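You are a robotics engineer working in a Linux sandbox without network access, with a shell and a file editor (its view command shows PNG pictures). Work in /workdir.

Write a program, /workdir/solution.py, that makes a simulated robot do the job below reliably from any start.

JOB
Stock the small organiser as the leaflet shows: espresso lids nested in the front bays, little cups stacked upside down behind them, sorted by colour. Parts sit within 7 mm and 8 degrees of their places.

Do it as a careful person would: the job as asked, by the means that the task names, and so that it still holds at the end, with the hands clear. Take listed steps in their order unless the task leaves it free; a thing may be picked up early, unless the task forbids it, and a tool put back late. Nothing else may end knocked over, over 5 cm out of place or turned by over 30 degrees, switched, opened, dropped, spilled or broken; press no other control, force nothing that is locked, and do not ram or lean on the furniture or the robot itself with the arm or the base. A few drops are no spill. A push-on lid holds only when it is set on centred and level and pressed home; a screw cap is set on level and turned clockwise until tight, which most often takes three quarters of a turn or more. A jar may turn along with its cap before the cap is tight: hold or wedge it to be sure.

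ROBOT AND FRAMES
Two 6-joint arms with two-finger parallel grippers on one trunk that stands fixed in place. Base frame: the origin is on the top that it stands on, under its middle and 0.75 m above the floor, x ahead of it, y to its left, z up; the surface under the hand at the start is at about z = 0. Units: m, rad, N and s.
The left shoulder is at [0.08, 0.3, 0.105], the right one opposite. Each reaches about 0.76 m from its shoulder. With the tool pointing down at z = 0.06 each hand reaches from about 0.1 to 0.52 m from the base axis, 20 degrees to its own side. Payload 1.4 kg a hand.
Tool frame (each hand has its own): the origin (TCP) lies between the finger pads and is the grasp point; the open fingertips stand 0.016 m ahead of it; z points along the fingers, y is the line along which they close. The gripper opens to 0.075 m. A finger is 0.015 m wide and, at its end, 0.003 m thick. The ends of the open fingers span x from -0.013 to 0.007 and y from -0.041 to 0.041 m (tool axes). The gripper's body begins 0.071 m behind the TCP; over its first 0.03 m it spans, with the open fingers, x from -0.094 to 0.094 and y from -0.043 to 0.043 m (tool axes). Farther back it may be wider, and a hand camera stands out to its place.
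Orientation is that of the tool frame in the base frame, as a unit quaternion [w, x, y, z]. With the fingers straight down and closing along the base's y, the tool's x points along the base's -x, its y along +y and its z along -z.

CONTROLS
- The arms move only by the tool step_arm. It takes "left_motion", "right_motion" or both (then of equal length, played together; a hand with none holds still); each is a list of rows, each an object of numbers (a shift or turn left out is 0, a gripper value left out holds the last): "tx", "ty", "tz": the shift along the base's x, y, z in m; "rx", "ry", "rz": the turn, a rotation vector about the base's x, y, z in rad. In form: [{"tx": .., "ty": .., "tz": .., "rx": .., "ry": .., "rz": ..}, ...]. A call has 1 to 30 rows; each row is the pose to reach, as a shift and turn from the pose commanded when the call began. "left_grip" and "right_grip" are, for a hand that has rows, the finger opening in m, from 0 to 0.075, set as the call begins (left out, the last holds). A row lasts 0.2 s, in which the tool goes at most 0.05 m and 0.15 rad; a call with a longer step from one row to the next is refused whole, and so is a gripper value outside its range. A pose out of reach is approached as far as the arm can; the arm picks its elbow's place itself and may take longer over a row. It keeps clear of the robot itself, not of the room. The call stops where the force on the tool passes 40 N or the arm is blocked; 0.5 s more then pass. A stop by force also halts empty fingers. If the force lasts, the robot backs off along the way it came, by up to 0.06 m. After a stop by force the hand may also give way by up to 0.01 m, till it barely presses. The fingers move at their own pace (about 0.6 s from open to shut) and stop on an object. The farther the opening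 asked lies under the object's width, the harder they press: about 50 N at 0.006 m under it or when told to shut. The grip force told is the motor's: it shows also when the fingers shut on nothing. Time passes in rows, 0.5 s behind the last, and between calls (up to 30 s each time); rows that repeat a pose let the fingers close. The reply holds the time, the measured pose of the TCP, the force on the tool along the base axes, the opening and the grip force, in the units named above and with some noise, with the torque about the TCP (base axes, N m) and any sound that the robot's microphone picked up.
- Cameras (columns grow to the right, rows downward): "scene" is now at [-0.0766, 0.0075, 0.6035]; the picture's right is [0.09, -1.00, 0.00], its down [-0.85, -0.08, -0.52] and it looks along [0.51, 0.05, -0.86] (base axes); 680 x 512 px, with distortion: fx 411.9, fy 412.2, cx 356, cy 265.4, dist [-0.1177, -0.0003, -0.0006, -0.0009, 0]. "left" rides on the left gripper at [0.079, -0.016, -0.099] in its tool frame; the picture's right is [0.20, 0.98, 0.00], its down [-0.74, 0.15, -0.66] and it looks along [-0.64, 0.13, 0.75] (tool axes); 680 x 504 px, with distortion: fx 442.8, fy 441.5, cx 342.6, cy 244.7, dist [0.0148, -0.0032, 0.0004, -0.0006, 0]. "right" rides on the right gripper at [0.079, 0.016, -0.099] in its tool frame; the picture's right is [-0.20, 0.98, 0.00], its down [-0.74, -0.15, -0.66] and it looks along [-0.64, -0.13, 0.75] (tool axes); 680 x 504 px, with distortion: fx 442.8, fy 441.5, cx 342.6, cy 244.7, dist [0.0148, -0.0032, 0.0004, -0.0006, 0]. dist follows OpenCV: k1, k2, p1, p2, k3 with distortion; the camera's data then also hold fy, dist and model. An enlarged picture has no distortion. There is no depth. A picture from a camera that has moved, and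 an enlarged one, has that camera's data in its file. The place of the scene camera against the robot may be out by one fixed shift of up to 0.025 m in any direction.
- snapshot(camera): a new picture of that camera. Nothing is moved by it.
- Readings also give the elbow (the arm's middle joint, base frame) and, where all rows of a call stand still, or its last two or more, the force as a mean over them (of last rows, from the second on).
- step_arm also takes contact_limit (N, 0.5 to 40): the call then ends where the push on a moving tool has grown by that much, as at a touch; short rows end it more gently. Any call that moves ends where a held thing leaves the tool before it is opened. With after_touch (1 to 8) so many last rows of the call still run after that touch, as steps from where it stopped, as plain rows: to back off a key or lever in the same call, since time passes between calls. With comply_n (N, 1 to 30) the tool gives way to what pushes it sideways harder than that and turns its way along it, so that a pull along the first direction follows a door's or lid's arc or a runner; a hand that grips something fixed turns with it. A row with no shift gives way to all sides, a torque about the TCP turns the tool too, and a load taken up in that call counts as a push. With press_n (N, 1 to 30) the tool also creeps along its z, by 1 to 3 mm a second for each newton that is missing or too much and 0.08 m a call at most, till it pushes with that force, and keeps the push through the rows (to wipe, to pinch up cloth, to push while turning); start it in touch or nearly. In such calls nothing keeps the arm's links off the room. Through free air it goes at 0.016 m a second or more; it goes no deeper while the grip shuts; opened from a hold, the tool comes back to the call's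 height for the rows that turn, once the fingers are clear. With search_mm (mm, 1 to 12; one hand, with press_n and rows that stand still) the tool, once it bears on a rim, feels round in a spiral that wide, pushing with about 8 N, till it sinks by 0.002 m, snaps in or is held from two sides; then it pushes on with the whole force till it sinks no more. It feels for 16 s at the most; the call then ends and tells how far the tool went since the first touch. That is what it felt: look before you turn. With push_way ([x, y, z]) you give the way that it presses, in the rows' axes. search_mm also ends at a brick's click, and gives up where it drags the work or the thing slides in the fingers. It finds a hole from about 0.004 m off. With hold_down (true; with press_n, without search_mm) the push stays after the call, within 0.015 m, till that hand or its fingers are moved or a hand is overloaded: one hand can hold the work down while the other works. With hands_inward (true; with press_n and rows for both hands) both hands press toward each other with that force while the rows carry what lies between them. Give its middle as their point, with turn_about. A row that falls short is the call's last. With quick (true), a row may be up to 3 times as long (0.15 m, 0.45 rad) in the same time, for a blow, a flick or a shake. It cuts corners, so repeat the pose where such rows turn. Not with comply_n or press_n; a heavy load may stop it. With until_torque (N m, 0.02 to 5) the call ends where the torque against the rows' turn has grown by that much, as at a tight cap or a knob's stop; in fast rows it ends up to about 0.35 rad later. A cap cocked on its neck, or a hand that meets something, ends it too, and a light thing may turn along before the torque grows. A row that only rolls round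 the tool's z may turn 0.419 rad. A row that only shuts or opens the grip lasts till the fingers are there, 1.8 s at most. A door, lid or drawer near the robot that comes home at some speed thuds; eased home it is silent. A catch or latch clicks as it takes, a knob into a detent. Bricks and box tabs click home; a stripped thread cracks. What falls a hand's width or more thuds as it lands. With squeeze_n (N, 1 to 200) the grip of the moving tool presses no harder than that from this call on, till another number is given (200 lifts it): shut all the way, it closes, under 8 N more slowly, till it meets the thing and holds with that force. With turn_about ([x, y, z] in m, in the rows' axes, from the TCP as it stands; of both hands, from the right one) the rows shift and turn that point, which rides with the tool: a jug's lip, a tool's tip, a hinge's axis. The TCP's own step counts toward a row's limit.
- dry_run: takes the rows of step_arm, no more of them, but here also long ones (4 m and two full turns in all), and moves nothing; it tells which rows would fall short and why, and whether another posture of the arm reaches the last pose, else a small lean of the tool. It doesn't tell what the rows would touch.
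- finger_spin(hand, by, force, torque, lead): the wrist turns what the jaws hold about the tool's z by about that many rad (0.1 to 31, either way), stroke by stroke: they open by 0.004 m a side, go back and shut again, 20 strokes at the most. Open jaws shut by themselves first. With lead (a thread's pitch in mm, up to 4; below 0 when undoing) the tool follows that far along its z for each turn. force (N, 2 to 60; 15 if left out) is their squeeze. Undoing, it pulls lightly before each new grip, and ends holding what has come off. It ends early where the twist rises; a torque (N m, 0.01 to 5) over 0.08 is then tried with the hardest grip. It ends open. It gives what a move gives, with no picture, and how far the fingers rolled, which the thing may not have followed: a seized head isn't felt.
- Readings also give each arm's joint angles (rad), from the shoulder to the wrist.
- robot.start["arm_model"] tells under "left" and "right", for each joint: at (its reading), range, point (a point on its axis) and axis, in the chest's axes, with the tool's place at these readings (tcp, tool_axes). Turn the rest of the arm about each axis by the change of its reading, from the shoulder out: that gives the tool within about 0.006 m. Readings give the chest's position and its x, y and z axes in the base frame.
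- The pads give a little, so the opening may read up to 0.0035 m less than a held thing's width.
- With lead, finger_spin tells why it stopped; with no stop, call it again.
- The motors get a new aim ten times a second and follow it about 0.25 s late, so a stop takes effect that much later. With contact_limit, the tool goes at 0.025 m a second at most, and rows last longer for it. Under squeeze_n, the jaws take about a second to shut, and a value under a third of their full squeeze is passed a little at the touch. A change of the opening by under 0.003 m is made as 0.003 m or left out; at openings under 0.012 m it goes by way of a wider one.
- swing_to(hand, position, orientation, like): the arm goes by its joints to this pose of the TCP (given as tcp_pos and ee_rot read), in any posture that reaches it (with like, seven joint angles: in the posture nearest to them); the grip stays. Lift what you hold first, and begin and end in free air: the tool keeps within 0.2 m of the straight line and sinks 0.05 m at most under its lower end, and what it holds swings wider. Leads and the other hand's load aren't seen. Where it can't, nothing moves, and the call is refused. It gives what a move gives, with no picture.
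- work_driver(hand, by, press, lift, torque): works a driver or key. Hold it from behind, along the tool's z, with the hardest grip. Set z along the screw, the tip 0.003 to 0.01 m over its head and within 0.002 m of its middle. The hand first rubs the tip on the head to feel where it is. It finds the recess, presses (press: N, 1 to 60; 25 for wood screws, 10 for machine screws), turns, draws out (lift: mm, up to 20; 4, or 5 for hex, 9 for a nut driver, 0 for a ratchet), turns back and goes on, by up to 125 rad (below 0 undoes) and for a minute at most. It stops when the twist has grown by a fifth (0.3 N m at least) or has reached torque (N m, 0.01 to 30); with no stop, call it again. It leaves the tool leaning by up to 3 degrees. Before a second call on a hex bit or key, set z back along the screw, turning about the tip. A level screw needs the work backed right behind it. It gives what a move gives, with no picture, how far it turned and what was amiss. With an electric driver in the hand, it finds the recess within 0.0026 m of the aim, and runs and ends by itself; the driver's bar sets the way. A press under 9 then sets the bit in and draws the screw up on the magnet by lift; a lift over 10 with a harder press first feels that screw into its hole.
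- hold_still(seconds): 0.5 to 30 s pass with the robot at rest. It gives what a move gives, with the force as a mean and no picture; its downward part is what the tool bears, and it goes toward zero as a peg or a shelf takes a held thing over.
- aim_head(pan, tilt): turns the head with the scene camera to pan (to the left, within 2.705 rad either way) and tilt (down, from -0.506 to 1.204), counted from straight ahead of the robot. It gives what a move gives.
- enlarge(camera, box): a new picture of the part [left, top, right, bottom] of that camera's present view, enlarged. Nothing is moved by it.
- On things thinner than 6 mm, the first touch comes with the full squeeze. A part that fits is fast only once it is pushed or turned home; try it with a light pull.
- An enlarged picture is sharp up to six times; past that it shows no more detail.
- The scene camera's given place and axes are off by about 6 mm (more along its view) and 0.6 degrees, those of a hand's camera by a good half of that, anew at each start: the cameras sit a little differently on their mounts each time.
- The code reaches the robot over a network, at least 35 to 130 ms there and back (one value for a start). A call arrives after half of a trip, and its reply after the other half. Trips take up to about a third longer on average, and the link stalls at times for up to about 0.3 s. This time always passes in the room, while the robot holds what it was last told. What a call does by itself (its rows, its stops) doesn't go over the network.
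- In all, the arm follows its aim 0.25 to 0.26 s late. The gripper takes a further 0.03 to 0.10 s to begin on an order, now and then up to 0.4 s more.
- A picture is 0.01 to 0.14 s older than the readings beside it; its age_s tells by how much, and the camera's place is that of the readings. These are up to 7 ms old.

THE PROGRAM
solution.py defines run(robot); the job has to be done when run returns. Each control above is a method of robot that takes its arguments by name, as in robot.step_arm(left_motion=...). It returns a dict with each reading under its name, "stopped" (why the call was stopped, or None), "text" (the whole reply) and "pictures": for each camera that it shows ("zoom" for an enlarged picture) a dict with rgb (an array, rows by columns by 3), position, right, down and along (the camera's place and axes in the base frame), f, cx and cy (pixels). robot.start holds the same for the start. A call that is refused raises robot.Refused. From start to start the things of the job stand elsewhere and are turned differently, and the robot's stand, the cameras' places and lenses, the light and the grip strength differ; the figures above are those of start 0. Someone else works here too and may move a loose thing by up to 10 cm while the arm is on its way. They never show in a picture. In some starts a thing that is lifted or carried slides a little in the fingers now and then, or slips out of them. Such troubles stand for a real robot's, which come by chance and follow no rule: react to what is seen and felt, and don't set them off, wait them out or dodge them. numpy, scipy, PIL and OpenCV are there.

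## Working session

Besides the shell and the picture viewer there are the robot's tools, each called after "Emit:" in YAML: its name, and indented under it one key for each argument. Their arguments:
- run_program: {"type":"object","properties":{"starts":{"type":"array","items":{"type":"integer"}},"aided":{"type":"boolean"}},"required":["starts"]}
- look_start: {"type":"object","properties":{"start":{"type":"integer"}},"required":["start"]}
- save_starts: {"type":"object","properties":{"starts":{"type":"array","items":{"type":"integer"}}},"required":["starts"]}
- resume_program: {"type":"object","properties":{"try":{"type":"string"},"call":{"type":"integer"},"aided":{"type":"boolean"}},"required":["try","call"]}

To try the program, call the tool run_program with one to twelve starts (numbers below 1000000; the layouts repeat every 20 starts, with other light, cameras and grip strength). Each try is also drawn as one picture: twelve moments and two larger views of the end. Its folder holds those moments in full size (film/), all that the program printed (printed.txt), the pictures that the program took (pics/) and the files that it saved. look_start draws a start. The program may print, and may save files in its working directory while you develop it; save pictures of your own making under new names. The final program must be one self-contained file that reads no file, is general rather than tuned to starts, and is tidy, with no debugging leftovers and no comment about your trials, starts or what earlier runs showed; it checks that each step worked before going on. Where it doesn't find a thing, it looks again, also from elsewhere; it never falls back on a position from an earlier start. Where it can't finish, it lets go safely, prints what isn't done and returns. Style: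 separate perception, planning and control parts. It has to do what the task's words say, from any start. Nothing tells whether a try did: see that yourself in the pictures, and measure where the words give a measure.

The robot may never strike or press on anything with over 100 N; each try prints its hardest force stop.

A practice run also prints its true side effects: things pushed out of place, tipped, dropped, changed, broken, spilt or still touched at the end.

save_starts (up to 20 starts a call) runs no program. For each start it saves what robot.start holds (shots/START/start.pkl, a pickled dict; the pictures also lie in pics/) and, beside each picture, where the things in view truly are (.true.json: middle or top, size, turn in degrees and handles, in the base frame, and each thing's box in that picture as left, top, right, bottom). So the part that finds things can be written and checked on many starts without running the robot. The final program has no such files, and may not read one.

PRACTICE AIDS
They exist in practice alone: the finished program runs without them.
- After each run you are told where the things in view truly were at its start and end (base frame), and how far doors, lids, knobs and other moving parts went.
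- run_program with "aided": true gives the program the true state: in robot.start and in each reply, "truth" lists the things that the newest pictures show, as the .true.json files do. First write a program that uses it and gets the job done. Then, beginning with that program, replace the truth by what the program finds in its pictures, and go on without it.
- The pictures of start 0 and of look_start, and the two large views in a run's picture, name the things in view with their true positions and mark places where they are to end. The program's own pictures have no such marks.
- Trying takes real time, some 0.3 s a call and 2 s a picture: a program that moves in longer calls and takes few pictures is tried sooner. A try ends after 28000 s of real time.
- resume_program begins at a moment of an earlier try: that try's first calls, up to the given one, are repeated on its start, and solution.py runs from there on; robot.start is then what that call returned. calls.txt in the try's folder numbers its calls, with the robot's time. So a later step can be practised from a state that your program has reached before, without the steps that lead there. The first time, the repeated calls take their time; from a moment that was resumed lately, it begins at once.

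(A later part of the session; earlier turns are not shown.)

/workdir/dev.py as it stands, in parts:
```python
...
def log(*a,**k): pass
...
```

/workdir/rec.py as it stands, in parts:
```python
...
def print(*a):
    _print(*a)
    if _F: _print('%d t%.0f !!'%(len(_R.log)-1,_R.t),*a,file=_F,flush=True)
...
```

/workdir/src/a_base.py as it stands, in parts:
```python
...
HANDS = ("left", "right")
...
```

```bash
cd /workdir; cat src/i_job.py rec.py dev.py t6.py; ls runs
```

```text
# =============================================================================
# The job
# =============================================================================

class Job:
    """Moves one part at a time, and looks over the table with both arms at rest before each move."""
    PATIENCE = 7      # steps in a row that may fail
    MOST_STEPS = 70

    def __init__(self, robot):
        self.robot, self.table = robot, Table()
        self.surveyor = Surveyor(robot, self.table)
        self.arms = {hand: Arm(robot, hand) for hand in HANDS}
        self.planner = None
        self.uncalibrated = list(self.arms.values())
        self.away = None       # the arm that isn't at rest
        self.way_out = None    # the height to which it must rise before it may go sideways
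        self.held = None       # the move whose part is in the hand
        self.in_hand = None    # that part's pose in the tool
        self.aim = None        # the hand and the tool pose that are being tried
        self.failures = []     # those that did not work

    def run(self):
        for arm in self.arms.values():
            self.withdraw(arm)
        failed = 0
        for _ in range(self.MOST_STEPS):
            try:
                self.survey()
                if not self.next_step():
                    break
                failed = 0
            except Trouble as trouble:
                print(f"Trying again, because {trouble}.")
                self.failures += [self.aim] if self.aim else []
                failed += 1
            self.aim = None
            self.go_to_rest()
            if failed >= self.PATIENCE:
                break
        self.report()

    def next_step(self):
        """Returns whether there was anything left to do."""
        bay = next((bay for bay in LEAFLET if self.table.lacking(bay)), None)
        if bay is None:
            return False
        if self.uncalibrated:
            self.calibrate(self.uncalibrated[0])
            return True
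        move = self.planner.next_move(bay, self.held)
        if move is None:
            raise Trouble(f"none of the {bay} can be found or reached")
        log('MOVE', move=move)  #DEV
        if self.held is None:
            self.pick(move)
        if move.target.bay is None:
            self.set_down(move)
        else:
            self.stock(move)
        return True

    def report(self):
        for bay in LEAFLET:
            if self.table.lacking(bay):
                print(f"Not done: {self.table.lacking(bay)} of the {bay} not in place.")

    def survey(self):
        if not self.surveyor.survey():
            raise Trouble("the organiser is not to be seen")
        self.planner = Planner(self.table, {hand: arm.model for hand, arm in self.arms.items()}, self.failures)
        log('survey', table=self.table)  #DEV

    # ---- Getting about

    def withdraw(self, arm):
        """Takes an arm from where it starts out of the scene camera's sight."""
        found = arm.find_mount(self.robot.start["pictures"][arm.name])
        back = shifted(arm.pose, (-0.12, 0, 0.03))
        arm.follow([back, *arm.model.way(back, arm.ready, 6), *arm.model.way(arm.ready, arm.rest, 10)], grip=OPEN)
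        if not found:
            arm.find_mount(self.robot.snapshot(camera=arm.name)["pictures"][arm.name])

    def route(self, arm, start, end):
        points = gripper_points(arm.gap)
        if self.held:
            points = np.vstack([points, apply(self.in_hand, self.held.part.shape.hull())])
        return self.planner.route(arm.name, start, end, points)

    def travel(self, arm, goal):
        lead = [arm.pose] if self.away is arm else arm.model.way(arm.pose, arm.ready, 10)
        self.away = arm
        arm.follow([*lead, *self.route(arm, lead[-1], goal)])
        arm.settle(goal, 10 * MM)

    def rise(self, arm):
        if self.way_out is not None:
            arm.follow([shifted(arm.pose, (self.way_out - arm.pose[2, 3]) * UP)], pace=0.01)
            self.way_out = None

    def go_to_rest(self):
        for _ in range(3):
            arm = self.away
            if arm is None:
                return
            try:
                self.rise(arm)
                if self.held:
                    self.check_hold(arm)
                arm.follow([*self.route(arm, arm.pose, arm.ready), *arm.model.way(arm.ready, arm.rest, 10)],
                           grip=None if self.held else OPEN)
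                self.away = None
            except Trouble as trouble:
                print(f"Drawing back again, because {trouble}.")

    # ---- Looking with a hand's camera

    def calibrate(self, arm):
        """Learns how far the arm's readings are out, by looking at the organiser from two sides."""
        organiser = self.table.organiser
        arm.model.forget()
        for (x, y, z), yaw, lean in (((-0.10, 0.07, 0.125), -20, 15), ((-0.06, 0.12, 0.135), -75, 20)):
            self.travel(arm, organiser @ tool_pose((x, arm.side * y, z), arm.side * yaw * DEG, lean * DEG))
            self.sight_organiser(arm, arm.view())
        self.go_to_rest()
        self.survey()
        if np.linalg.norm(difference(self.table.organiser, organiser) * (1, 1, 1, 0.1, 0.1, 0.1)) > 4 * MM:
            raise Trouble("the organiser has been moved")
        self.uncalibrated.remove(arm)

    def sight_organiser(self, arm, view):
        found = arm.locate(view, ORGANISER, self.table.organiser)
        if found is None:
            raise Trouble("the organiser is not where it was")
        return upright(found[:3, 3], yaw_of(found))

    def sight_part(self, arm, part):
        view = arm.view()
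        found = arm.locate(view, part.shape, part.pose)
        if found is None:
            raise Trouble(f"the {part} is not there")
        angle = mark_turn(view, part.shape, found, part.colour)
        log('mark', mark=angle)  #DEV
        if angle is not None:
            part.pose = upright(part.place, yaw_of(found) + angle)
            if abs(angle) > 12 * DEG:
                raise Trouble(f"the {part} is turned otherwise than it seemed")
        return upright(found[:3, 3], yaw_of(part.pose))

    def check_hold(self, arm):
        """Makes sure that the part is in the hand and notes how it sits; returns the view of that."""
        view, part = arm.view(), self.held.part
        seen = arm.see_held(view, part, self.in_hand)
        if seen is None:
            self.held = None
            raise Trouble(f"the {part.colour} {part.shape.name} is not in the hand")
        self.in_hand = seen
        return view

    # ---- Handling a part

    def pick(self, move):
        arm, part = self.arms[move.hand], move.part
        site = self.planner.site_at(part.pose)
        self.aim = move.hand, part.pose @ move.grasp
        self.travel(arm, site.look_from(part.pose @ move.grasp))
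        hover = shifted(self.sight_part(arm, part) @ move.grasp, site.hover * UP)
        arm.follow([hover])
        arm.settle(hover)
        pose = self.sight_part(arm, part)
        self.way_out = hover[2, 3]
        arm.descend(pose @ move.grasp)
        if part.shape is LID and site.bay is None:
            arm.step([(0, 0, -2 * MM, 0, 0, 0)])
        arm.grip(HANDLING[part.shape].closed)
        log('grip', err=difference(pose @ move.grasp, arm.pose), arm=arm)  #DEV
        self.table.loose.remove(part)
        self.held, self.in_hand = move, inverse(arm.pose) @ pose
        self.rise(arm)
        self.check_hold(arm)

    def tool_for(self, pose):
        return pose @ inverse(self.in_hand)

    def let_go(self, arm, site, pose, opening):
        """Lowers the held part from over the site to pose, and rises without it."""
        self.way_out = self.tool_for(site.pose)[2, 3] + site.hover
        arm.descend(self.tool_for(pose))
        arm.grip(opening)
        log('open', err=difference(self.tool_for(pose), arm.pose), arm=arm)  #DEV
        self.held = None
        self.rise(arm)

    def set_down(self, move):
        arm, site = self.arms[move.hand], move.target
        self.aim = move.hand, site.pose @ move.grasp
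        self.travel(arm, shifted(self.tool_for(site.pose), site.hover * UP))
        self.check_hold(arm)
        self.let_go(arm, site, shifted(site.pose, 1.5 * MM * UP), OPEN)
        self.table.loose.append(Part(move.part.shape, move.part.colour, site.pose))

    def stock(self, move):
        arm, site, bay = self.arms[move.hand], move.target, move.target.bay
        seat, handling = inverse(self.table.organiser) @ site.pose, HANDLING[bay.shape]
        self.aim = move.hand, site.pose @ move.grasp
        self.travel(arm, site.look_from(self.tool_for(site.pose)))
        pose = self.sight_organiser(arm, self.check_hold(arm)) @ seat
        hover = shifted(self.tool_for(pose), site.hover * UP)
        arm.follow([hover], pace=0.015)
        arm.settle(hover)
        pose = self.sight_organiser(arm, self.check_hold(arm)) @ seat
        drop = handling.drop if self.table.stocked[bay] else 2.5 * MM
        self.let_go(arm, site, shifted(pose, drop * UP), handling.released)
        arm.follow([site.look_from(site.pose @ move.grasp)], grip=OPEN)
        self.check_seat(arm, bay, seat)

    def check_seat(self, arm, bay, seat):
        view = arm.view()
        organiser = self.sight_organiser(arm, view)
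        fit = search_outline(view, CrownShape(bay.shape), organiser @ seat, belief(4 * MM, 3 * DEG), 10 * MM, 4 * MM)
        angle = mark_turn(view, bay.shape, fit.pose, bay.colour)
        pose = inverse(organiser) @ fit.pose @ upright((0, 0, 0), angle or 0.0)
        log('SEAT', fit=fit, err=difference(pose, seat), mark=angle)  #DEV
        self.table.stocked[bay].append(seat)


def run(robot):
    Job(robot).run()


# ---- dev recording
import pickle as _pk, time as _tm
class Rec:
    def __init__(s,robot):
        s._r=robot; s.start=robot.start; s.Refused=robot.Refused; s.log=[('start',{},robot.start)]; s.truth=robot.start.get('truth'); s.t=0
    def __getattr__(s,n):
        f=getattr(s._r,n)
        def g(**a):
            r=f(**a); s.log.append((n,a,r)); s.t=r.get('time_s',s.t)
            if r.get('truth'): s.truth=r['truth']
            return r
        return g
    def save(s): _pk.dump(s.log,open('log.pkl','wb'))
np.set_printoptions(precision=1,suppress=True,linewidth=200)
def md(d): return np.r_[d[:3]/MM,d[3:]/DEG]
_R=None; _F=None; _print=print
def print(*a):
    _print(*a)
    if _F: _print('%d t%.0f !!'%(len(_R.log)-1,_R.t),*a,file=_F,flush=True)
def log(tag,fit=None,err=None,arm=None,move=None,table=None,**k):
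    o=['%d t%.0f'%(len(_R.log)-1,_R.t) if _R else '',tag]
    if fit is not None: o.append('s%.2f v%.2f'%(fit.support,fit.seen))
    if err is not None: o.append(str(md(err)))
    if arm is not None: o.append('gap %.1f/%.1f Fz %.1f'%(arm.gap/MM,arm.state[arm.name+'_grip_force'],arm.state[arm.name+'_force'][2]))
    if 'mark' in k: m=k.pop('mark'); o.append('mark '+('None' if m is None else '%.0f'%(m/DEG)))
    if move is not None:
        G=move.part.pose@move.grasp; Q=move.target.pose@move.grasp; yaw=lambda G: np.arctan2(-G[0,1],G[1,1])/DEG
        o.append('%s %s lean %.0f yaw %.0f -> %.0f %s cost %.1f'%(move.part,move.hand,np.arcsin(-move.grasp[2,0]*-1)/DEG*-1,yaw(G),yaw(Q),'BAY' if move.target.bay else move.target.pose[:2,3]/MM,move.cost))
    if table is not None:
        o.append('org %s %.1f loose %d all %s'%(table.organiser[:2,3]/MM,yaw_of(table.organiser)/DEG,len(table.loose),table.all_found()))
    if k: o.append(str(k))
    if tag in('SEAT','survey') and _R and _R.truth:
        T=_R.truth if isinstance(_R.truth,list) else _R.truth['things']
        org=[t for t in T if t['name']=='small organiser']
        if org and tag=='survey':
            O=upright((*org[0]['centre'][:2],0),(org[0]['yaw']+90)*DEG)
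            for t in T:
                if t['name'] in('espresso lid','little paper cup'):
                    p=apply(inverse(O),t['centre'])/MM
                    if abs(p[0])<80 and abs(p[1])<101: o.append('\n      TRUE %s %s z %.0f yaw %.0f tilt %s'%(t['name'][-3:],np.array([p[0]-np.sign(p[0])*38.3,p[1]-np.sign(p[1])*49.5]),t['foot_top_z'][0]*1000,t['yaw']-org[0]['yaw'],t['tilt']))
                    elif t['tilt']>3: o.append('\n      TRUE TIPPED %s'%t)
    _print(*o,file=_F,flush=True)
_run=run
def run(robot):
    global _R,_F
    _R=Rec(robot); _F=open('dev.txt','w')
    try: _run(_R)
    finally: _R.save()
import pickle, json, sys, glob, os, dataclasses
exec(''.join(open(f).read() for f in sorted(glob.glob('/workdir/src/*.py'))))
def log(*a,**k): pass
from PIL import Image
from scipy.optimize import least_squares
np.set_printoptions(precision=2,suppress=True,linewidth=170)
def loadlog(d): return {n:e for n,e in pickle.load(open(f'/workdir/runs/{d}/log.pkl','rb')) if 'pic' in e}
def toolpose(e,h):
    q=e[h+'_ee_rot']; return make_pose(e[h+'_tcp_pos'],Rotation.from_quat([q[1],q[2],q[3],q[0]]).as_matrix())
def draw(view,items,gamma=0.7,scale=1):
    im=(255*(view.rgb/255)**gamma).astype(np.uint8)
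    im[view.open==0]=(im[view.open==0]*0.6+np.array([0,0,70])).astype(np.uint8)
    im=cv2.resize(im,None,fx=scale,fy=scale,interpolation=cv2.INTER_CUBIC)
    for it in items:
        shape,pose=it[:2]; col=it[2] if len(it)>2 else (255,0,0)
        _,px,_=outline_in(view,shape,pose)
        for p in px:
            if np.abs(p).max()<3000: cv2.circle(im,tuple(np.rint(((p+0.5)*scale-0.5)*16).astype(int)),14,col,-1,cv2.LINE_AA,4)
    return im
def sheet(ims,out='/workdir/v/a.png',cols=3,scale=1.0):
    ims=[cv2.resize(i,None,fx=scale,fy=scale,interpolation=cv2.INTER_AREA) if scale!=1 else i for i in ims]
    w=max(i.shape[1] for i in ims); h=max(i.shape[0] for i in ims)
    M=np.zeros((h*((len(ims)+cols-1)//cols),w*cols,3),np.uint8)
    for k,i in enumerate(ims): M[(k//cols)*h:(k//cols)*h+i.shape[0],(k%cols)*w:(k%cols)*w+i.shape[1]]=i
    Image.fromarray(M).save(out)
def label(im,t,at=(5,20),s=0.55):
    cv2.putText(im,t,at,0,s,(0,0,0),3); cv2.putText(im,t,at,0,s,(255,255,0),1); return im
def mmdeg(d): return np.r_[d[:3]/MM,d[3:]/DEG]
def nominal(h):
    s=1 if h=='right' else -1
    R=np.array([[-s*0.2030,0.9792,0],[-0.7384,-s*0.1531,-0.6569],[-0.6432,-s*0.1334,0.7540]]).T
    return make_pose([0.079,s*0.0162,-0.0996],Rotation.from_matrix(R).as_matrix())
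U=np.array([MM,MM,MM,DEG,DEG,DEG])
def shapefit(items,mk,v,vsig,iters=4,reach=3):
    """items: [view,arg,key,pose,prior,sig]; joint GN on shape + pose per key"""
    v0=v.copy(); keys=sorted({i[2] for i in items}); poses={i[2]:i[3] for i in items}; pri={i[2]:(i[4],i[5]) for i in items}
    n=len(v)
    for it in range(iters):
        N=n+6*len(keys); H=np.zeros((N,N)); g=np.zeros(N); rs=[]
        for view,arg,key,*_ in items:
            pose=poses[key]; pts,px,nr=outline_in(view,mk(v,arg),pose)
            off,stg=edges_across(view,px,nr,reach); w=stg*np.exp(-0.5*(off/(reach*0.6))**2); k=w.argmax(1); ar=np.arange(len(k))
            r=off[ar,k]; W=((w.max(1)>0.3)&view.shows(px))/(1+(r/1.0)**2)/4
            J=np.zeros((len(r),N))
            for j in range(n):
                for e in (1e-3,-1e-3,1e-5):
                    v2=v.copy(); v2[j]+=e; p2=outline_in(view,mk(v2,arg),pose)[1]
                    if p2.shape==px.shape and np.abs(p2-px).max()<1: J[:,j]=((p2-px)*nr).sum(1)/e; break
            o=n+6*keys.index(key)
            for j in range(6):
                d=np.zeros(6); d[j]=1e-3*U[j]
                J[:,o+j]=((view.project(apply(moved(pose,d)@inverse(pose),pts))-px)*nr).sum(1)/1e-3
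            H+=J.T@(J*W[:,None]); g+=J.T@(W*r); rs.append(r[W>0])
        H[:n,:n]+=np.diag(1/vsig**2); g[:n]+=(v0-v)/vsig**2
        for k in keys:
            o=n+6*keys.index(k); s=np.array(pri[k][1]); H[o:o+6,o:o+6]+=np.diag(1/s**2); g[o:o+6]+=mmdeg(difference(pri[k][0],poses[k]))/s**2
        d=np.linalg.solve(H,g); v=v+d[:n]
        for k in keys: o=n+6*keys.index(k); poses[k]=moved(poses[k],d[o:o+6]*U)
    print(v,'+-',np.sqrt(np.diag(np.linalg.inv(H))[:n]),'res',np.median(np.abs(np.concatenate(rs))),len(np.concatenate(rs)))
    return v,poses
class Replay:
    class Refused(Exception): pass
    def __init__(s,d):
        s.rec=pickle.load(open(glob.glob(f'/workdir/runs/{d}*/log.pkl')[0],'rb')); s.start=s.rec[0][2]; s.k=0
    def __getattr__(s,n):
        def g(**a):
            s.k+=1
            if s.k>=len(s.rec): raise SystemExit('end of log')
            assert s.rec[s.k][0]==n,(s.k,n,s.rec[s.k][0])
            return s.rec[s.k][2]
        return g
from dev import *
exec(open('rec.py').read())
import time
def bigorg(T):
    # true clutter of the big organiser etc. from the truth list
    lid=[t for t in T if t['name']=='cup lid' and t['centre'][1]>0.2][0]['centre']
    cups=[t for t in T if t['name']=='paper cup']
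    def dist(p):
        x=p[...,0]-(lid[0]-0.053); y=p[...,1]-(lid[1]-0.057); z=p[...,2]
        d=np.maximum.reduce([-x,-y,z-np.interp(x,(0,0.18),(0.058,0.135))])
        for t in T:
            if t['name'] in('paper cup','cup lid'):
                d=np.minimum(d,np.maximum.reduce([np.hypot(p[...,0]-t['centre'][0],p[...,1]-t['centre'][1])-t['size'][0]/2,z-t['foot_top_z'][1],t['foot_top_z'][0]-z]))
        return d.min(-1)
    return dist
for d in sorted(glob.glob('runs/008_*')):
    if len(sys.argv)>1 and d.split('start')[1] not in sys.argv[1:]: continue
    r=Replay.__new__(Replay)
    r.rec=pickle.load(open(d+'/log.pkl','rb')); r.start=r.rec[0][2]; r.k=4
    t=Table(); s=Surveyor(r,t); s.survey()
    T=r.rec[6][2]['truth']; T=T if isinstance(T,list) else T['things']
    o=[x for x in T if x['name']=='small organiser'][0]; shift=np.r_[np.array(o['centre'][:2])-t.organiser[:2,3],0]
    dist=bigorg(json.load(open(glob.glob('/workdir/shots/%d/**/*scene*.true.json'%(int(d.split('start')[1])%20),recursive=True)[0]))['things'])
    models={h:Arm(r,h).model for h in HANDS}
    print(d); n=0
    for bay in LEAFLET:
        while t.lacking(bay):
            t0=time.time(); P=Planner(t,models,[]); m=P.next_move(bay); dt=time.time()-t0
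            if m is None: print('   NO MOVE',bay); break
            G=m.part.pose@m.grasp; Q=m.target.pose@m.grasp
            yaw=lambda G: np.arctan2(-G[0,1],G[1,1])/DEG
            pts=gripper_points(OPEN); n+=1
            load=apply(inverse(m.grasp),m.part.shape.hull())
            t.loose.remove(m.part)
            rt=P.route(m.hand,shifted(G,HOVER*UP),m.target.look_from(Q) if m.target.bay else shifted(Q,HOVER*UP),np.vstack([gripper_points(0.06),load]))
            print('  %-30s %-5s lean %2.0f yaw %4.0f -> %4.0f %s cost %5.1f | known %3.0f %3.0f clut %3.0f %3.0f true %3.0f %3.0f | z %3.0f rt %3.0f %3.0f | %.1fs'%(m.part,m.hand,np.arccos(-G[2,2])/DEG,yaw(G),yaw(Q),'BAY        ' if m.target.bay else '(%3.0f,%5.0f)'%tuple(Q[:2,3]/MM),m.cost,
              P.room.to_known(apply(G,pts))/MM,P.room.to_known(apply(Q,gripper_points(HANDLING[bay.shape].released)),None,m.target.bay)/MM,P.room.to_clutter(apply(G,pts)[None])[0]/MM,P.room.to_clutter(apply(Q,pts)[None])[0]/MM,dist(apply(G,pts)+shift)/MM,dist(apply(G@STANDOFF,pts)+shift)/MM,
              np.array(rt)[:,2,3].max()/MM,P.room.to_known(apply(np.array(rt),np.vstack([pts,load]))).min()/MM,dist(apply(np.array(rt),np.vstack([pts,load]))+shift).min()/MM,dt))
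            if m.target.bay: t.stocked[bay].append(bay.seat(len(t.stocked[bay])))
            else: t.loose.append(Part(m.part.shape,m.part.colour,m.target.pose))
            if n>30: break
002_start11
003_start11
004_start11
005_start11
006_start11
007_start11
008_start1
008_start12
008_start13
008_start2
008_start23
008_start29
008_start4
008_start6
009_start1
010_start0
010_start1
010_start13
010_start9
```

View /workdir/start0/pics/000_scene.png

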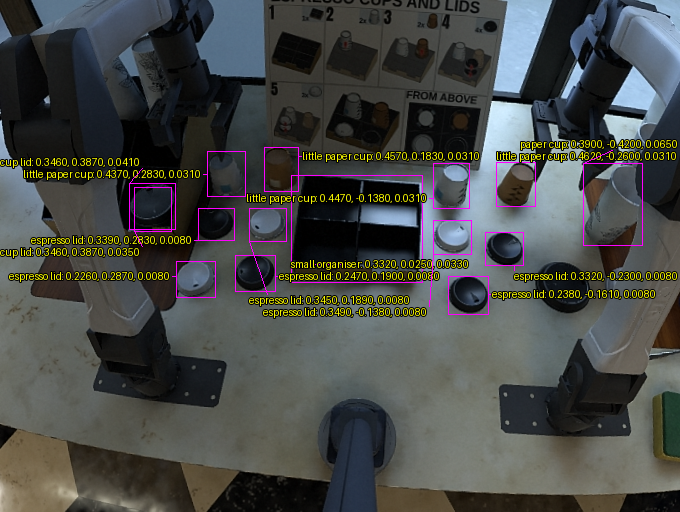

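```bash
cd /workdir; head -150 runs/010_start0/dev.txt
```

```text
0 t0 mount s0.84 v1.00 [-1.8 -1.2  4.1 -0.  -0.   0.1]
1 t4 mount s0.82 v1.00 [-3.1 -1.5  4.2  0.3 -0.  -0.2]
9 t9 survey org [328.7  36.3] 0.3 loose 11 all True
11 t22 locate s0.82 v0.79 [  6.1 -17.    6.3  -2.5   0.3   2.1]
13 t26 locate s0.73 v0.83 [-1.3  0.8 -2.7  0.3  0.3  0.4]
15 t31 survey org [328.7  36.3] 0.3 loose 11 all True
16 t31 survey org [328.7  36.3] 0.3 loose 11 all True
18 t38 locate s0.77 v0.82 [ 7.5  6.7 12.6  0.6 -3.2  4. ]
20 t41 locate s0.74 v0.84 [ 0.2 -0.9 -1.   0.1  0.2 -0. ]
22 t47 survey org [328.7  36.3] 0.3 loose 11 all True
23 t47 survey org [328.7  36.3] 0.3 loose 11 all True
23 t47 MOVE white cup at (0.446, -0.126) left lean 31 yaw -50 -> -25 BAY cost 4.0
26 t58 locate s0.60 v1.00 [-0.9 -7.1 -0.3 -0.3 -0.   0. ]
26 t58 mark mark None
31 t62 locate s0.73 v0.83 [ 1.9 -3.2  3.3  0.  -0.   0. ]
31 t62 mark mark 0
32 t63 down [ 1.5 -0.5  1.  -1.  -1.1 -0.1] gap 75.0/0.1 Fz 0.1
32 t63 !! Trying again, because something is in the left hand's way.
36 t72 survey org [328.7  36.3] 0.3 loose 11 all True
36 t72 MOVE white cup at (0.446, -0.126) right lean 31 yaw -25 -> 125 [130. -40.] cost 6.0
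38 t86 locate s0.76 v1.00 [ 0.2 -5.7 -2.9 -0.9 -0.8 -0. ]
38 t86 mark mark 1
41 t89 locate s0.73 v0.78 [-2.7 -2.3 -1.7  0.2  0.8  0. ]
41 t89 mark mark -2
42 t90 down [ -0.8  -1.7 -10.1  -0.4  -0.1  -0.3] gap 75.0/0.1 Fz 2.2
43 t92 down [-0.5  0.3  0.8  0.1 -0.2  0.2] gap 75.0/0.1 Fz 1.2
44 t93 !! Trying again, because the right arm stopped: stopped in row 1 (right hand): the held thing left the tool; the commanded pose is now the measured one.
47 t99 survey org [328.7  36.3] 0.3 loose 11 all True
47 t99 MOVE white cup at (0.446, -0.126) right lean 31 yaw 24 -> 50 BAY cost 6.0
49 t112 locate s0.78 v1.00 [ 1.5  1.8 -3.7 -0.6 -0.4  0. ]
49 t112 mark mark 0
51 t114 locate s0.79 v0.79 [-0.1  1.4 -1.3 -0.3 -0.2  0. ]
51 t114 mark mark 1
52 t115 down [-1.7 -1.  -9.9 -0.3  0.6  0.2] gap 74.8/0.0 Fz 1.0
53 t117 down [-0.  -0.1  2.3  0.2 -0.1  0.1] gap 74.8/0.0 Fz 0.2
54 t118 !! Trying again, because the right arm stopped: stopped in row 1 (right hand): the held thing left the tool; the commanded pose is now the measured one.
57 t124 survey org [328.7  36.3] 0.3 loose 11 all True
57 t124 MOVE white cup at (0.446, -0.126) right lean 31 yaw 0 -> 150 [130. -40.] cost 8.0
59 t137 locate s0.73 v1.00 [ 2.9 -3.4 -3.7 -0.2  1.  -0. ]
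59 t137 mark mark 0
61 t139 locate s0.75 v0.80 [ 1.6 -3.6 -2.4 -0.5  0.3  0. ]
61 t139 mark mark 0
62 t141 down [ -2.1  -1.9 -10.1  -0.2   0.7   0. ] gap 74.7/0.1 Fz 1.1
63 t142 down [-0.2  0.4  0.  -0.2 -0.1 -0.2] gap 74.7/0.1 Fz 0.5
64 t143 !! Trying again, because the right arm stopped: stopped in row 1 (right hand): the held thing left the tool; the commanded pose is now the measured one.
68 t149 survey org [328.7  36.3] 0.3 loose 11 all True
68 t149 MOVE white cup at (0.439, -0.130) right lean 31 yaw -42 -> 95 [130.  60.] cost 8.1
70 t166 locate s0.60 v1.00 [ 3.5 -8.2 -2.4 -0.  -0.3 -0.1]
70 t166 mark mark 2
74 t169 locate s0.70 v0.79 [ 0.2 -4.4 -0.9 -0.  -0.4 -0. ]
74 t169 mark mark 0
75 t171 down [ -0.5   1.5 -10.   -0.1  -0.3   0.3] gap 74.5/0.0 Fz 0.6
76 t172 down [ 0.3  0.6  2.8 -0.3  0.1  0.1] gap 74.5/0.1 Fz -0.1
77 t173 !! Trying again, because the right arm stopped: stopped in row 1 (right hand): the held thing left the tool; the commanded pose is now the measured one.
80 t179 survey org [328.7  36.3] 0.3 loose 11 all True
80 t179 MOVE white cup at (0.439, -0.130) right lean 24 yaw 20 -> 105 [ 130. -120.] cost 14.9
82 t192 locate s0.80 v1.00 [-1.7  2.4 -5.1 -0.7  0.9  0. ]
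82 t192 mark mark -1
84 t193 locate s0.82 v0.84 [-3.9  0.8 -1.7 -0.5  0.4 -0.1]
84 t193 mark mark 0
85 t195 down [-1.9 -1.5 -9.3  0.1  0.3  0. ] gap 75.0/0.1 Fz 0.7
86 t196 down [ 0.3  0.6  1.1  0.  -0.1  0.1] gap 75.0/0.1 Fz -0.7
87 t197 !! Trying again, because the right arm stopped: stopped in row 1 (right hand): the held thing left the tool; the commanded pose is now the measured one.
99 t209 survey org [328.7  36.3] 0.3 loose 11 all True
99 t209 MOVE white cup at (0.405, -0.155) left lean 31 yaw -60 -> -35 BAY cost 2.9
102 t222 locate s0.20 v1.00 [ 0.9 13.9  4.1 -0.5  0.7  0.2]
102 t222 !! Trying again, because the white cup at (0.405, -0.155) is not there.
104 t229 !! Not done: 2 of the white cups not in place.
104 t229 !! Not done: 2 of the brown cups not in place.
104 t229 !! Not done: 4 of the black lids not in place.
104 t229 !! Not done: 3 of the white lids not in place.
```

```bash
cd /workdir; cat > t10.py <<'E'
from dev import *
for d in sorted(glob.glob('runs/010_*'))[1:]:
    rec=pickle.load(open(d+'/log.pkl','rb')); print(d)
    n=0
    for k,(nm,a,r) in enumerate(rec):
        for h in HANDS:
            if a.get(h+'_grip',1)<0.066:
                out=[]
                for kk in range(k,min(k+9,len(rec))):
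                    nm2,a2,r2=rec[kk]
                    if nm2=='step_arm':
                        out.append('%.1f/%.1f%s'%(r2[h+'_finger_gap']*1000,r2[h+'_grip_force'],'*' if r2['stopped'] else ''))
                n+=1
                if n<9: print(' ',k,h,a[h+'_grip'],' '.join(out))
E
python t10.py; cat runs/007_start11/printed.txt | head -80
```

```text
runs/010_start1
  43 right 0.0465 45.5/3.2* 45.5/3.0 75.0/0.0 75.0/0.1 75.0/0.2 75.0/0.0
  54 right 0.0465 45.8/1.9* 45.8/1.7 74.7/0.1 74.7/0.1 74.7/0.2 74.7/0.1 74.7/0.1
  68 left 0.0465 45.5/2.5* 45.5/2.3 74.5/0.1 74.5/0.0 74.5/0.1 74.5/0.1 74.5/0.1
  82 right 0.0465 45.3/3.2* 45.3/3.6 75.0/0.1 75.0/0.1 75.0/0.1 75.0/0.1
  97 left 0.0465 46.2/1.1* 46.2/1.1* 46.2/0.7 75.0/0.0 75.0/0.0
runs/010_start13
  30 right 0.0465 46.1/0.5* 46.4/1.7 75.0/0.1 75.0/0.1 75.0/0.0 75.0/0.0 75.0/0.0
  43 right 0.0465 45.2/2.7* 45.2/2.3 75.0/0.0 75.0/0.1 75.0/0.1 75.0/0.2 75.0/0.0
  55 right 0.0465 45.4/2.6* 45.2/2.7 75.0/0.0 75.0/0.1 75.0/0.2 75.0/0.0 75.0/0.0
  79 right 0.0465 45.9/1.5* 45.9/2.0 74.9/0.0 74.9/0.1 74.9/0.0 74.9/0.1
  104 right 0.0465 46.7/0.0* 46.8/0.5 74.7/0.1 74.7/0.0
runs/010_start9
  30 right 0.0465 45.5/3.0* 45.5/3.2 74.5/0.0 74.5/0.0 74.5/0.0 74.5/0.1 74.5/0.0
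  43 right 0.0465 47.0/2.0 46.7/1.0 46.7/1.4 46.7/1.2 46.7/1.4 46.7/1.2
  68 left 0.0465 44.0/4.0* 46.5/0.9 75.0/0.1 75.0/0.1 75.0/0.1 75.0/0.2 75.0/0.0
  83 left 0.0465 45.5/2.0* 45.5/2.8 74.5/0.1 74.5/0.1 74.5/0.0 74.5/0.0
  96 left 0.0465 46.7/1.6 46.7/2.2 46.7/1.6 46.7/1.4 46.7/1.9 46.7/1.7 74.7/0.0
  117 right 0.0465 44.0/4.7* 47.0/0.0 75.0/0.0 75.0/0.0 75.0/0.1 75.0/0.0 75.0/0.0
  132 left 0.0465 45.0/3.6* 45.0/2.9 75.0/0.1 75.0/0.1 75.0/0.1 75.0/0.1
  147 right 0.0465 45.5/2.9* 45.5/2.8 75.0/0.0 75.0/0.1 75.0/0.0 75.0/0.1
mount True
org 0.8026421281056797 [ 1.2 -0.1 -0.4 -0.   0.2 -0. ]
org 0.7090282098793043 [-1.2  0.3 -0.9 -0.2  0.3  0.1]
  look 0.8233209230397172 1.0 [ 2.   0.2 -0.9 -0.2 -0.7 -0. ] white
14 hover pos [ 442.6 -139.    75.2] err [-2.7 -0.5 -1.9 -0.6  0.5 -0.1] F [-3.4, -0.5, -0.7] gap 74.9 0.1 None t 20.6
17 hover pos [ 445.2 -138.6   76.1] err [-0.2 -0.1 -1.1  0.1  0.2 -0.1] F [0.9, 0.6, 0.3] gap 74.9 0.1 None t 23.2
  look 0.8179522459992209 0.8562874251497006 [-1.2  0.7  0.9 -0.2  0.1  0. ] white
19 down pos [ 443.7 -139.    62.2] err [-0.4 -1.3  9.1  0.1  0.2  0.2] F [0.2, 0.5, 0.6] gap 74.9 0.0 None t 24.6
20 down pos [ 443.9 -137.    55.3] err [-0.2  0.8  2.2  0.3 -0.1  0.2] F [1.2, -0.5, 1.6] gap 74.9 0.1 None t 25.7
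22 grip pos [ 444.5 -137.3   54.9] err [ 0.4  0.5  1.8  0.2 -0.3  0.1] F [0.4, 0.0, -0.4] gap 47.5 1.9 None t 26.9
24 rise pos [ 443.1 -138.2   55.7] err [-1.  -0.5  2.7  0.2  0.1  0. ] F [2.5, 1.2, 0.3] gap 47.3 1.7 None t 27.9
25 rise pos [ 443.2 -137.3   59.3] err [-0.9  0.4  6.2 -0.   0.2  0.2] F [-1.5, 0.6, -0.2] gap 47.3 1.7 None t 28.8
26 up pos [ 443.2 -136.9  158.2] err [-0.9  0.9  5.1  0.2 -0.5  0.1] F [-2.9, -0.5, -1.4] gap 47.3 1.6 None t 30.2
  inhand 0.81 0.81 [-0.6  0.5  0.1  1.1  0.2  0.1]
28 above pos [342.7 -24.9 148.7] err [ 0.8  0.3 -4.4 -0.1  0.4  0.1] F [2.9, 2.3, 0.9] gap 47.3 1.2 None t 32.3
  inhand 0.79 0.81 [-0.1  0.   0.  -0.   0.3 -0.2]
  org 0.7630170853532248 0.32073011734028684 [-0.5 -0.5  1.  -0.1  0.2  0.1]
31 over pos [366.  -25.5 143.3] err [-0.5  0.1 -0.6 -0.3  0.2  0.1] F [-2.6, -2.0, -2.3] gap 47.3 2.4 None t 34.9
  inhand 0.79 0.81 [ 0.3  0.4 -0.   0.9 -1.1  0.5]
  org 0.8120606488668349 0.24857142857142858 [-0.3 -0.3 -0.6 -0.1  0.1 -0.1]
33 in pos [367.5 -25.7 102.4] err [ 0.8 -0.1 21.   0.3 -0.6  0.3] F [-0.3, 1.4, 0.6] gap 47.3 1.4 None t 37.0
34 in pos [366.6 -25.8  90.3] err [-0.2 -0.2  8.9  0.2 -0.2 -0.3] F [-0.7, -0.5, -0.8] gap 47.3 1.7 None t 38.3
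35 in pos [367.  -25.7  89.1] err [ 0.3 -0.   7.7  0.2 -0.1 -0.3] F [1.0, -0.3, 0.5] gap 47.3 1.8 None t 39.1
36 in pos [367.4 -25.7  87.5] err [ 0.7 -0.1  6.1  0.2 -0.1 -0.2] F [0.0, -0.7, 0.2] gap 47.3 2.2 None t 40.0
37 in pos [367.7 -25.4  85.6] err [ 0.9  0.2  4.2  0.2 -0.2 -0.1] F [-0.5, 0.8, 0.4] gap 47.3 1.5 None t 40.8
38 in pos [367.6 -25.5  83.7] err [ 0.9  0.1  2.2  0.2 -0.1 -0.1] F [0.5, -0.2, -0.2] gap 47.3 1.6 None t 41.6
39 in pos [367.5 -25.7  82. ] err [ 0.8 -0.1  0.5  0.2 -0.1 -0.1] F [0.1, -0.6, 1.8] gap 47.3 1.3 None t 42.5
40 in pos [367.5 -25.7  81.8] err [ 0.8 -0.1  0.3  0.2 -0.1 -0.1] F [0.7, 1.0, 2.0] gap 47.3 1.5 None t 43.3
41 in pos [367.6 -25.6  80.7] err [ 0.9 -0.  -0.7  0.2 -0.2 -0.1] F [-0.1, 0.2, 2.4] gap 47.3 2.0 None t 44.2
  inhand 0.68 0.8 [ 0.1 -0.4  1.1 -0.5  0.  -0.3]
   TRUTH held small organiser [0.332, 0.025, 0.033] -90.0 0 [0.0, 0.066]
   TRUTH held little paper cup [0.37, -0.026, 0.059] -106.0 0 [0.028, 0.09]
44 open pos [367.7 -25.6  80.7] err [ 1.  -0.  -0.7  0.2 -0.2 -0.3] F [0.4, 0.3, 0.7] gap 74.9 0.0 None t 45.7
   TRUTH open small organiser [0.332, 0.025, 0.033] -90.0 0 [0.0, 0.066]
   TRUTH open little paper cup [0.37, -0.026, 0.059] -106.0 0 [0.028, 0.09]
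46 out pos [367.3 -26.  123.5] err [ 0.6 -0.4 42.1  0.1 -0.1 -0.3] F [-2.3, -2.3, -2.1] gap 74.9 0.0 None t 47.3
   TRUTH left small organiser [0.332, 0.025, 0.033] -90.0 0 [0.0, 0.066]
   TRUTH left little paper cup [0.37, -0.026, 0.059] -106.0 0 [0.028, 0.09]
  look 0.8622388254251275 1.0 [ 0.   0.4 -1.1 -0.2  0.   0. ] brown
54 hover pos [ 443.5 -237.8   77.6] err [-2.8 -0.6  0.6 -0.  -0.   0.2] F [-2.1, -0.9, -0.3] gap 74.9 0.1 None t 54.0
55 hover pos [ 447. -237.   77.] err [ 0.7  0.2 -0.   0.1 -0.1  0.3] F [-0.5, 0.2, 0.4] gap 74.9 0.0 None t 54.9
  look 0.8913726194516722 0.8622754491017964 [ 0.6  1.1  0.6 -0.2  0.   0. ] brown
57 down pos [ 450.  -235.4   61.4] err [ 3.1  0.7  8.8  0.3 -0.4 -0.2] F [-0.5, -0.2, 0.9] gap 74.9 0.0 None t 56.4
58 down pos [ 447.1 -236.2   52.4] err [ 0.1 -0.  -0.2  0.1 -0.1 -0.1] F [-0.1, 0.5, 1.0] gap 74.9 0.0 None t 57.4
60 grip pos [ 446.7 -235.9   50.8] err [-0.2  0.3 -1.8 -0.   0.1  0. ] F [-0.1, -0.4, -0.1] gap 47.3 1.7 None t 58.6
62 rise pos [ 445.9 -236.3   52.1] err [-1.1 -0.1 -0.5 -0.1  0.5  0. ] F [-0.9, 0.0, -0.7] gap 47.3 1.6 None t 59.7
63 rise pos [ 446.1 -235.7   56.6] err [-0.8  0.5  4.  -0.1  0.6  0. ] F [2.7, 0.3, -0.5] gap 47.3 1.6 None t 60.5
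64 up pos [ 447.5 -235.9  151.8] err [ 0.5  0.3 -0.8  0.  -0.2 -0.1] F [-1.9, -0.4, -0.9] gap 47.3 1.3 None t 62.0
  inhand 0.77 0.8 [ 1.2  0.8  1.7  1.1  0.9 -0.2]
66 above pos [338.8 -24.6 157.3] err [-0.9  1.3  4.7  0.1 -0.3  0.2] F [-1.2, -1.8, -2.7] gap 47.3 1.6 None t 64.6
  inhand 0.77 0.81 [-0.2  0.1  0.2  0.   0.1  0.3]
  org 0.7628392955230688 0.28292046936114734 [-0.5 -0.8  0.2 -0.1  0.2  0.1]
69 over pos [364.3 -26.9 155.2] err [-0.1 -0.1 -0.2  0.2  0.2  0.1] F [-0.6, -1.6, 0.1] gap 47.3 1.7 None t 67.1
  inhand 0.74 0.81 [-0.1 -0.2 -0.  -0.2  0.1 -0.2]
  org 0.824587157461483 0.23285714285714285 [-0.1 -0.1  0.1  0.1  0.1 -0.1]
71 in pos [365.3 -26.6 105.4] err [ 1.   0.3 17.9 -0.2  0.2 -0.2] F [1.5, 1.4, 1.3] gap 47.3 1.6 None t 69.4
72 in pos [366.3 -26.2  99.5] err [ 2.   0.7 12.   0.4 -0.7 -0. ] F [2.4, 2.6, 1.3] gap 48.0 6.2 None t 70.7
73 in pos [366.6 -25.1  97.7] err [ 2.4  1.8 10.2  0.6 -0.7  0.1] F [0.3, 1.2, 0.9] gap 48.2 7.4 None t 71.5
74 in pos [367.  -25.5  97.1] err [ 2.8  1.4  9.6  0.6 -0.8  0. ] F [2.0, 2.6, 2.9] gap 48.5 8.2 None t 72.7
75 in pos [367.2 -25.   95.6] err [ 3.   1.9  8.   0.7 -1.   0.2] F [0.8, 0.7, 0.2] gap 48.5 9.3 None t 73.5
76 in pos [367.1 -24.7  94.8] err [ 2.8  2.2  7.2  0.8 -1.1  0.2] F [1.4, 0.7, 0.4] gap 48.7 9.7 None t 74.3
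77 in pos [367.4 -24.6  93.9] err [ 3.1  2.3  6.4  0.8 -1.1  0.2] F [0.9, 0.5, 1.0] gap 48.7 10.7 None t 75.2
78 in pos [367.9 -24.8  92.7] err [ 3.6  2.1  5.1  0.9 -1.2  0.1] F [0.6, 0.6, 2.1] gap 49.0 16.3 None t 76.6
79 in pos [367.9 -24.7  92.2] err [ 3.6  2.2  4.6  0.9 -1.2  0.1] F [0.5, 1.7, 2.1] gap 49.0 16.3 None t 77.4
  inhand 0.66 0.79 [-0.5 -0.   1.4 -0.9  1.5  0.3]
   TRUTH held small organiser [0.332, 0.025, 0.033] -90.0 0 [0.0, 0.066]
   TRUTH held little paper cup [0.371, -0.024, 0.059] -104.0 0 [0.028, 0.09]
   TRUTH held little paper cup [0.371, -0.024, 0.074] 27.0 1 [0.042, 0.105]
82 open pos [366.5 -25.1  89. ] err [ 2.2  1.8  1.4  0.8 -1.   0.1] F [-0.5, -1.0, 1.0] gap 74.9 0.1 None t 78.9
   TRUTH open small organiser [0.332, 0.025, 0.033] -90.0 0 [0.0, 0.066]
   TRUTH open little paper cup [0.371, -0.024, 0.059] -104.0 0 [0.028, 0.09]
   TRUTH open little paper cup [0.371, -0.024, 0.071] 26.0 0 [0.04, 0.102]
84 out pos [365.6 -27.9 133.7] err [ 1.4 -1.  46.2  0.3 -0.6 -0. ] F [0.9, 1.4, 0.2] gap 74.9 0.0 None t 80.6
   TRUTH left small organiser [0.332, 0.025, 0.033] -90.0 0 [0.0, 0.066]
   TRUTH left little paper cup [0.371, -0.024, 0.059] -104.0 0 [0.028, 0.09]
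   TRUTH left little paper cup [0.371, -0.024, 0.071] 26.0 0 [0.04, 0.102]
  look 0.9088399285597829 1.0 [ 0.9 -1.4 -1.  -0.4  0.5  0. ] black
92 hover pos [ 239.4 -186.8   41.7] err [ 0.8  0.4  0.7 -0.4 -0.1 -0.3] F [-0.8, 0.6, 1.7] gap 74.9 0.0 None t 87.0
95 hover pos [ 238.6 -188.1   40.3] err [-0.  -0.8 -0.7 -0.   0.   0. ] F [-0.2, -0.2, 0.0] gap 74.9 0.0 None t 89.5
  look 0.9192068652047147 1.0 [-0.3  1.4  0.1 -0.2  0.6  0. ] black
```

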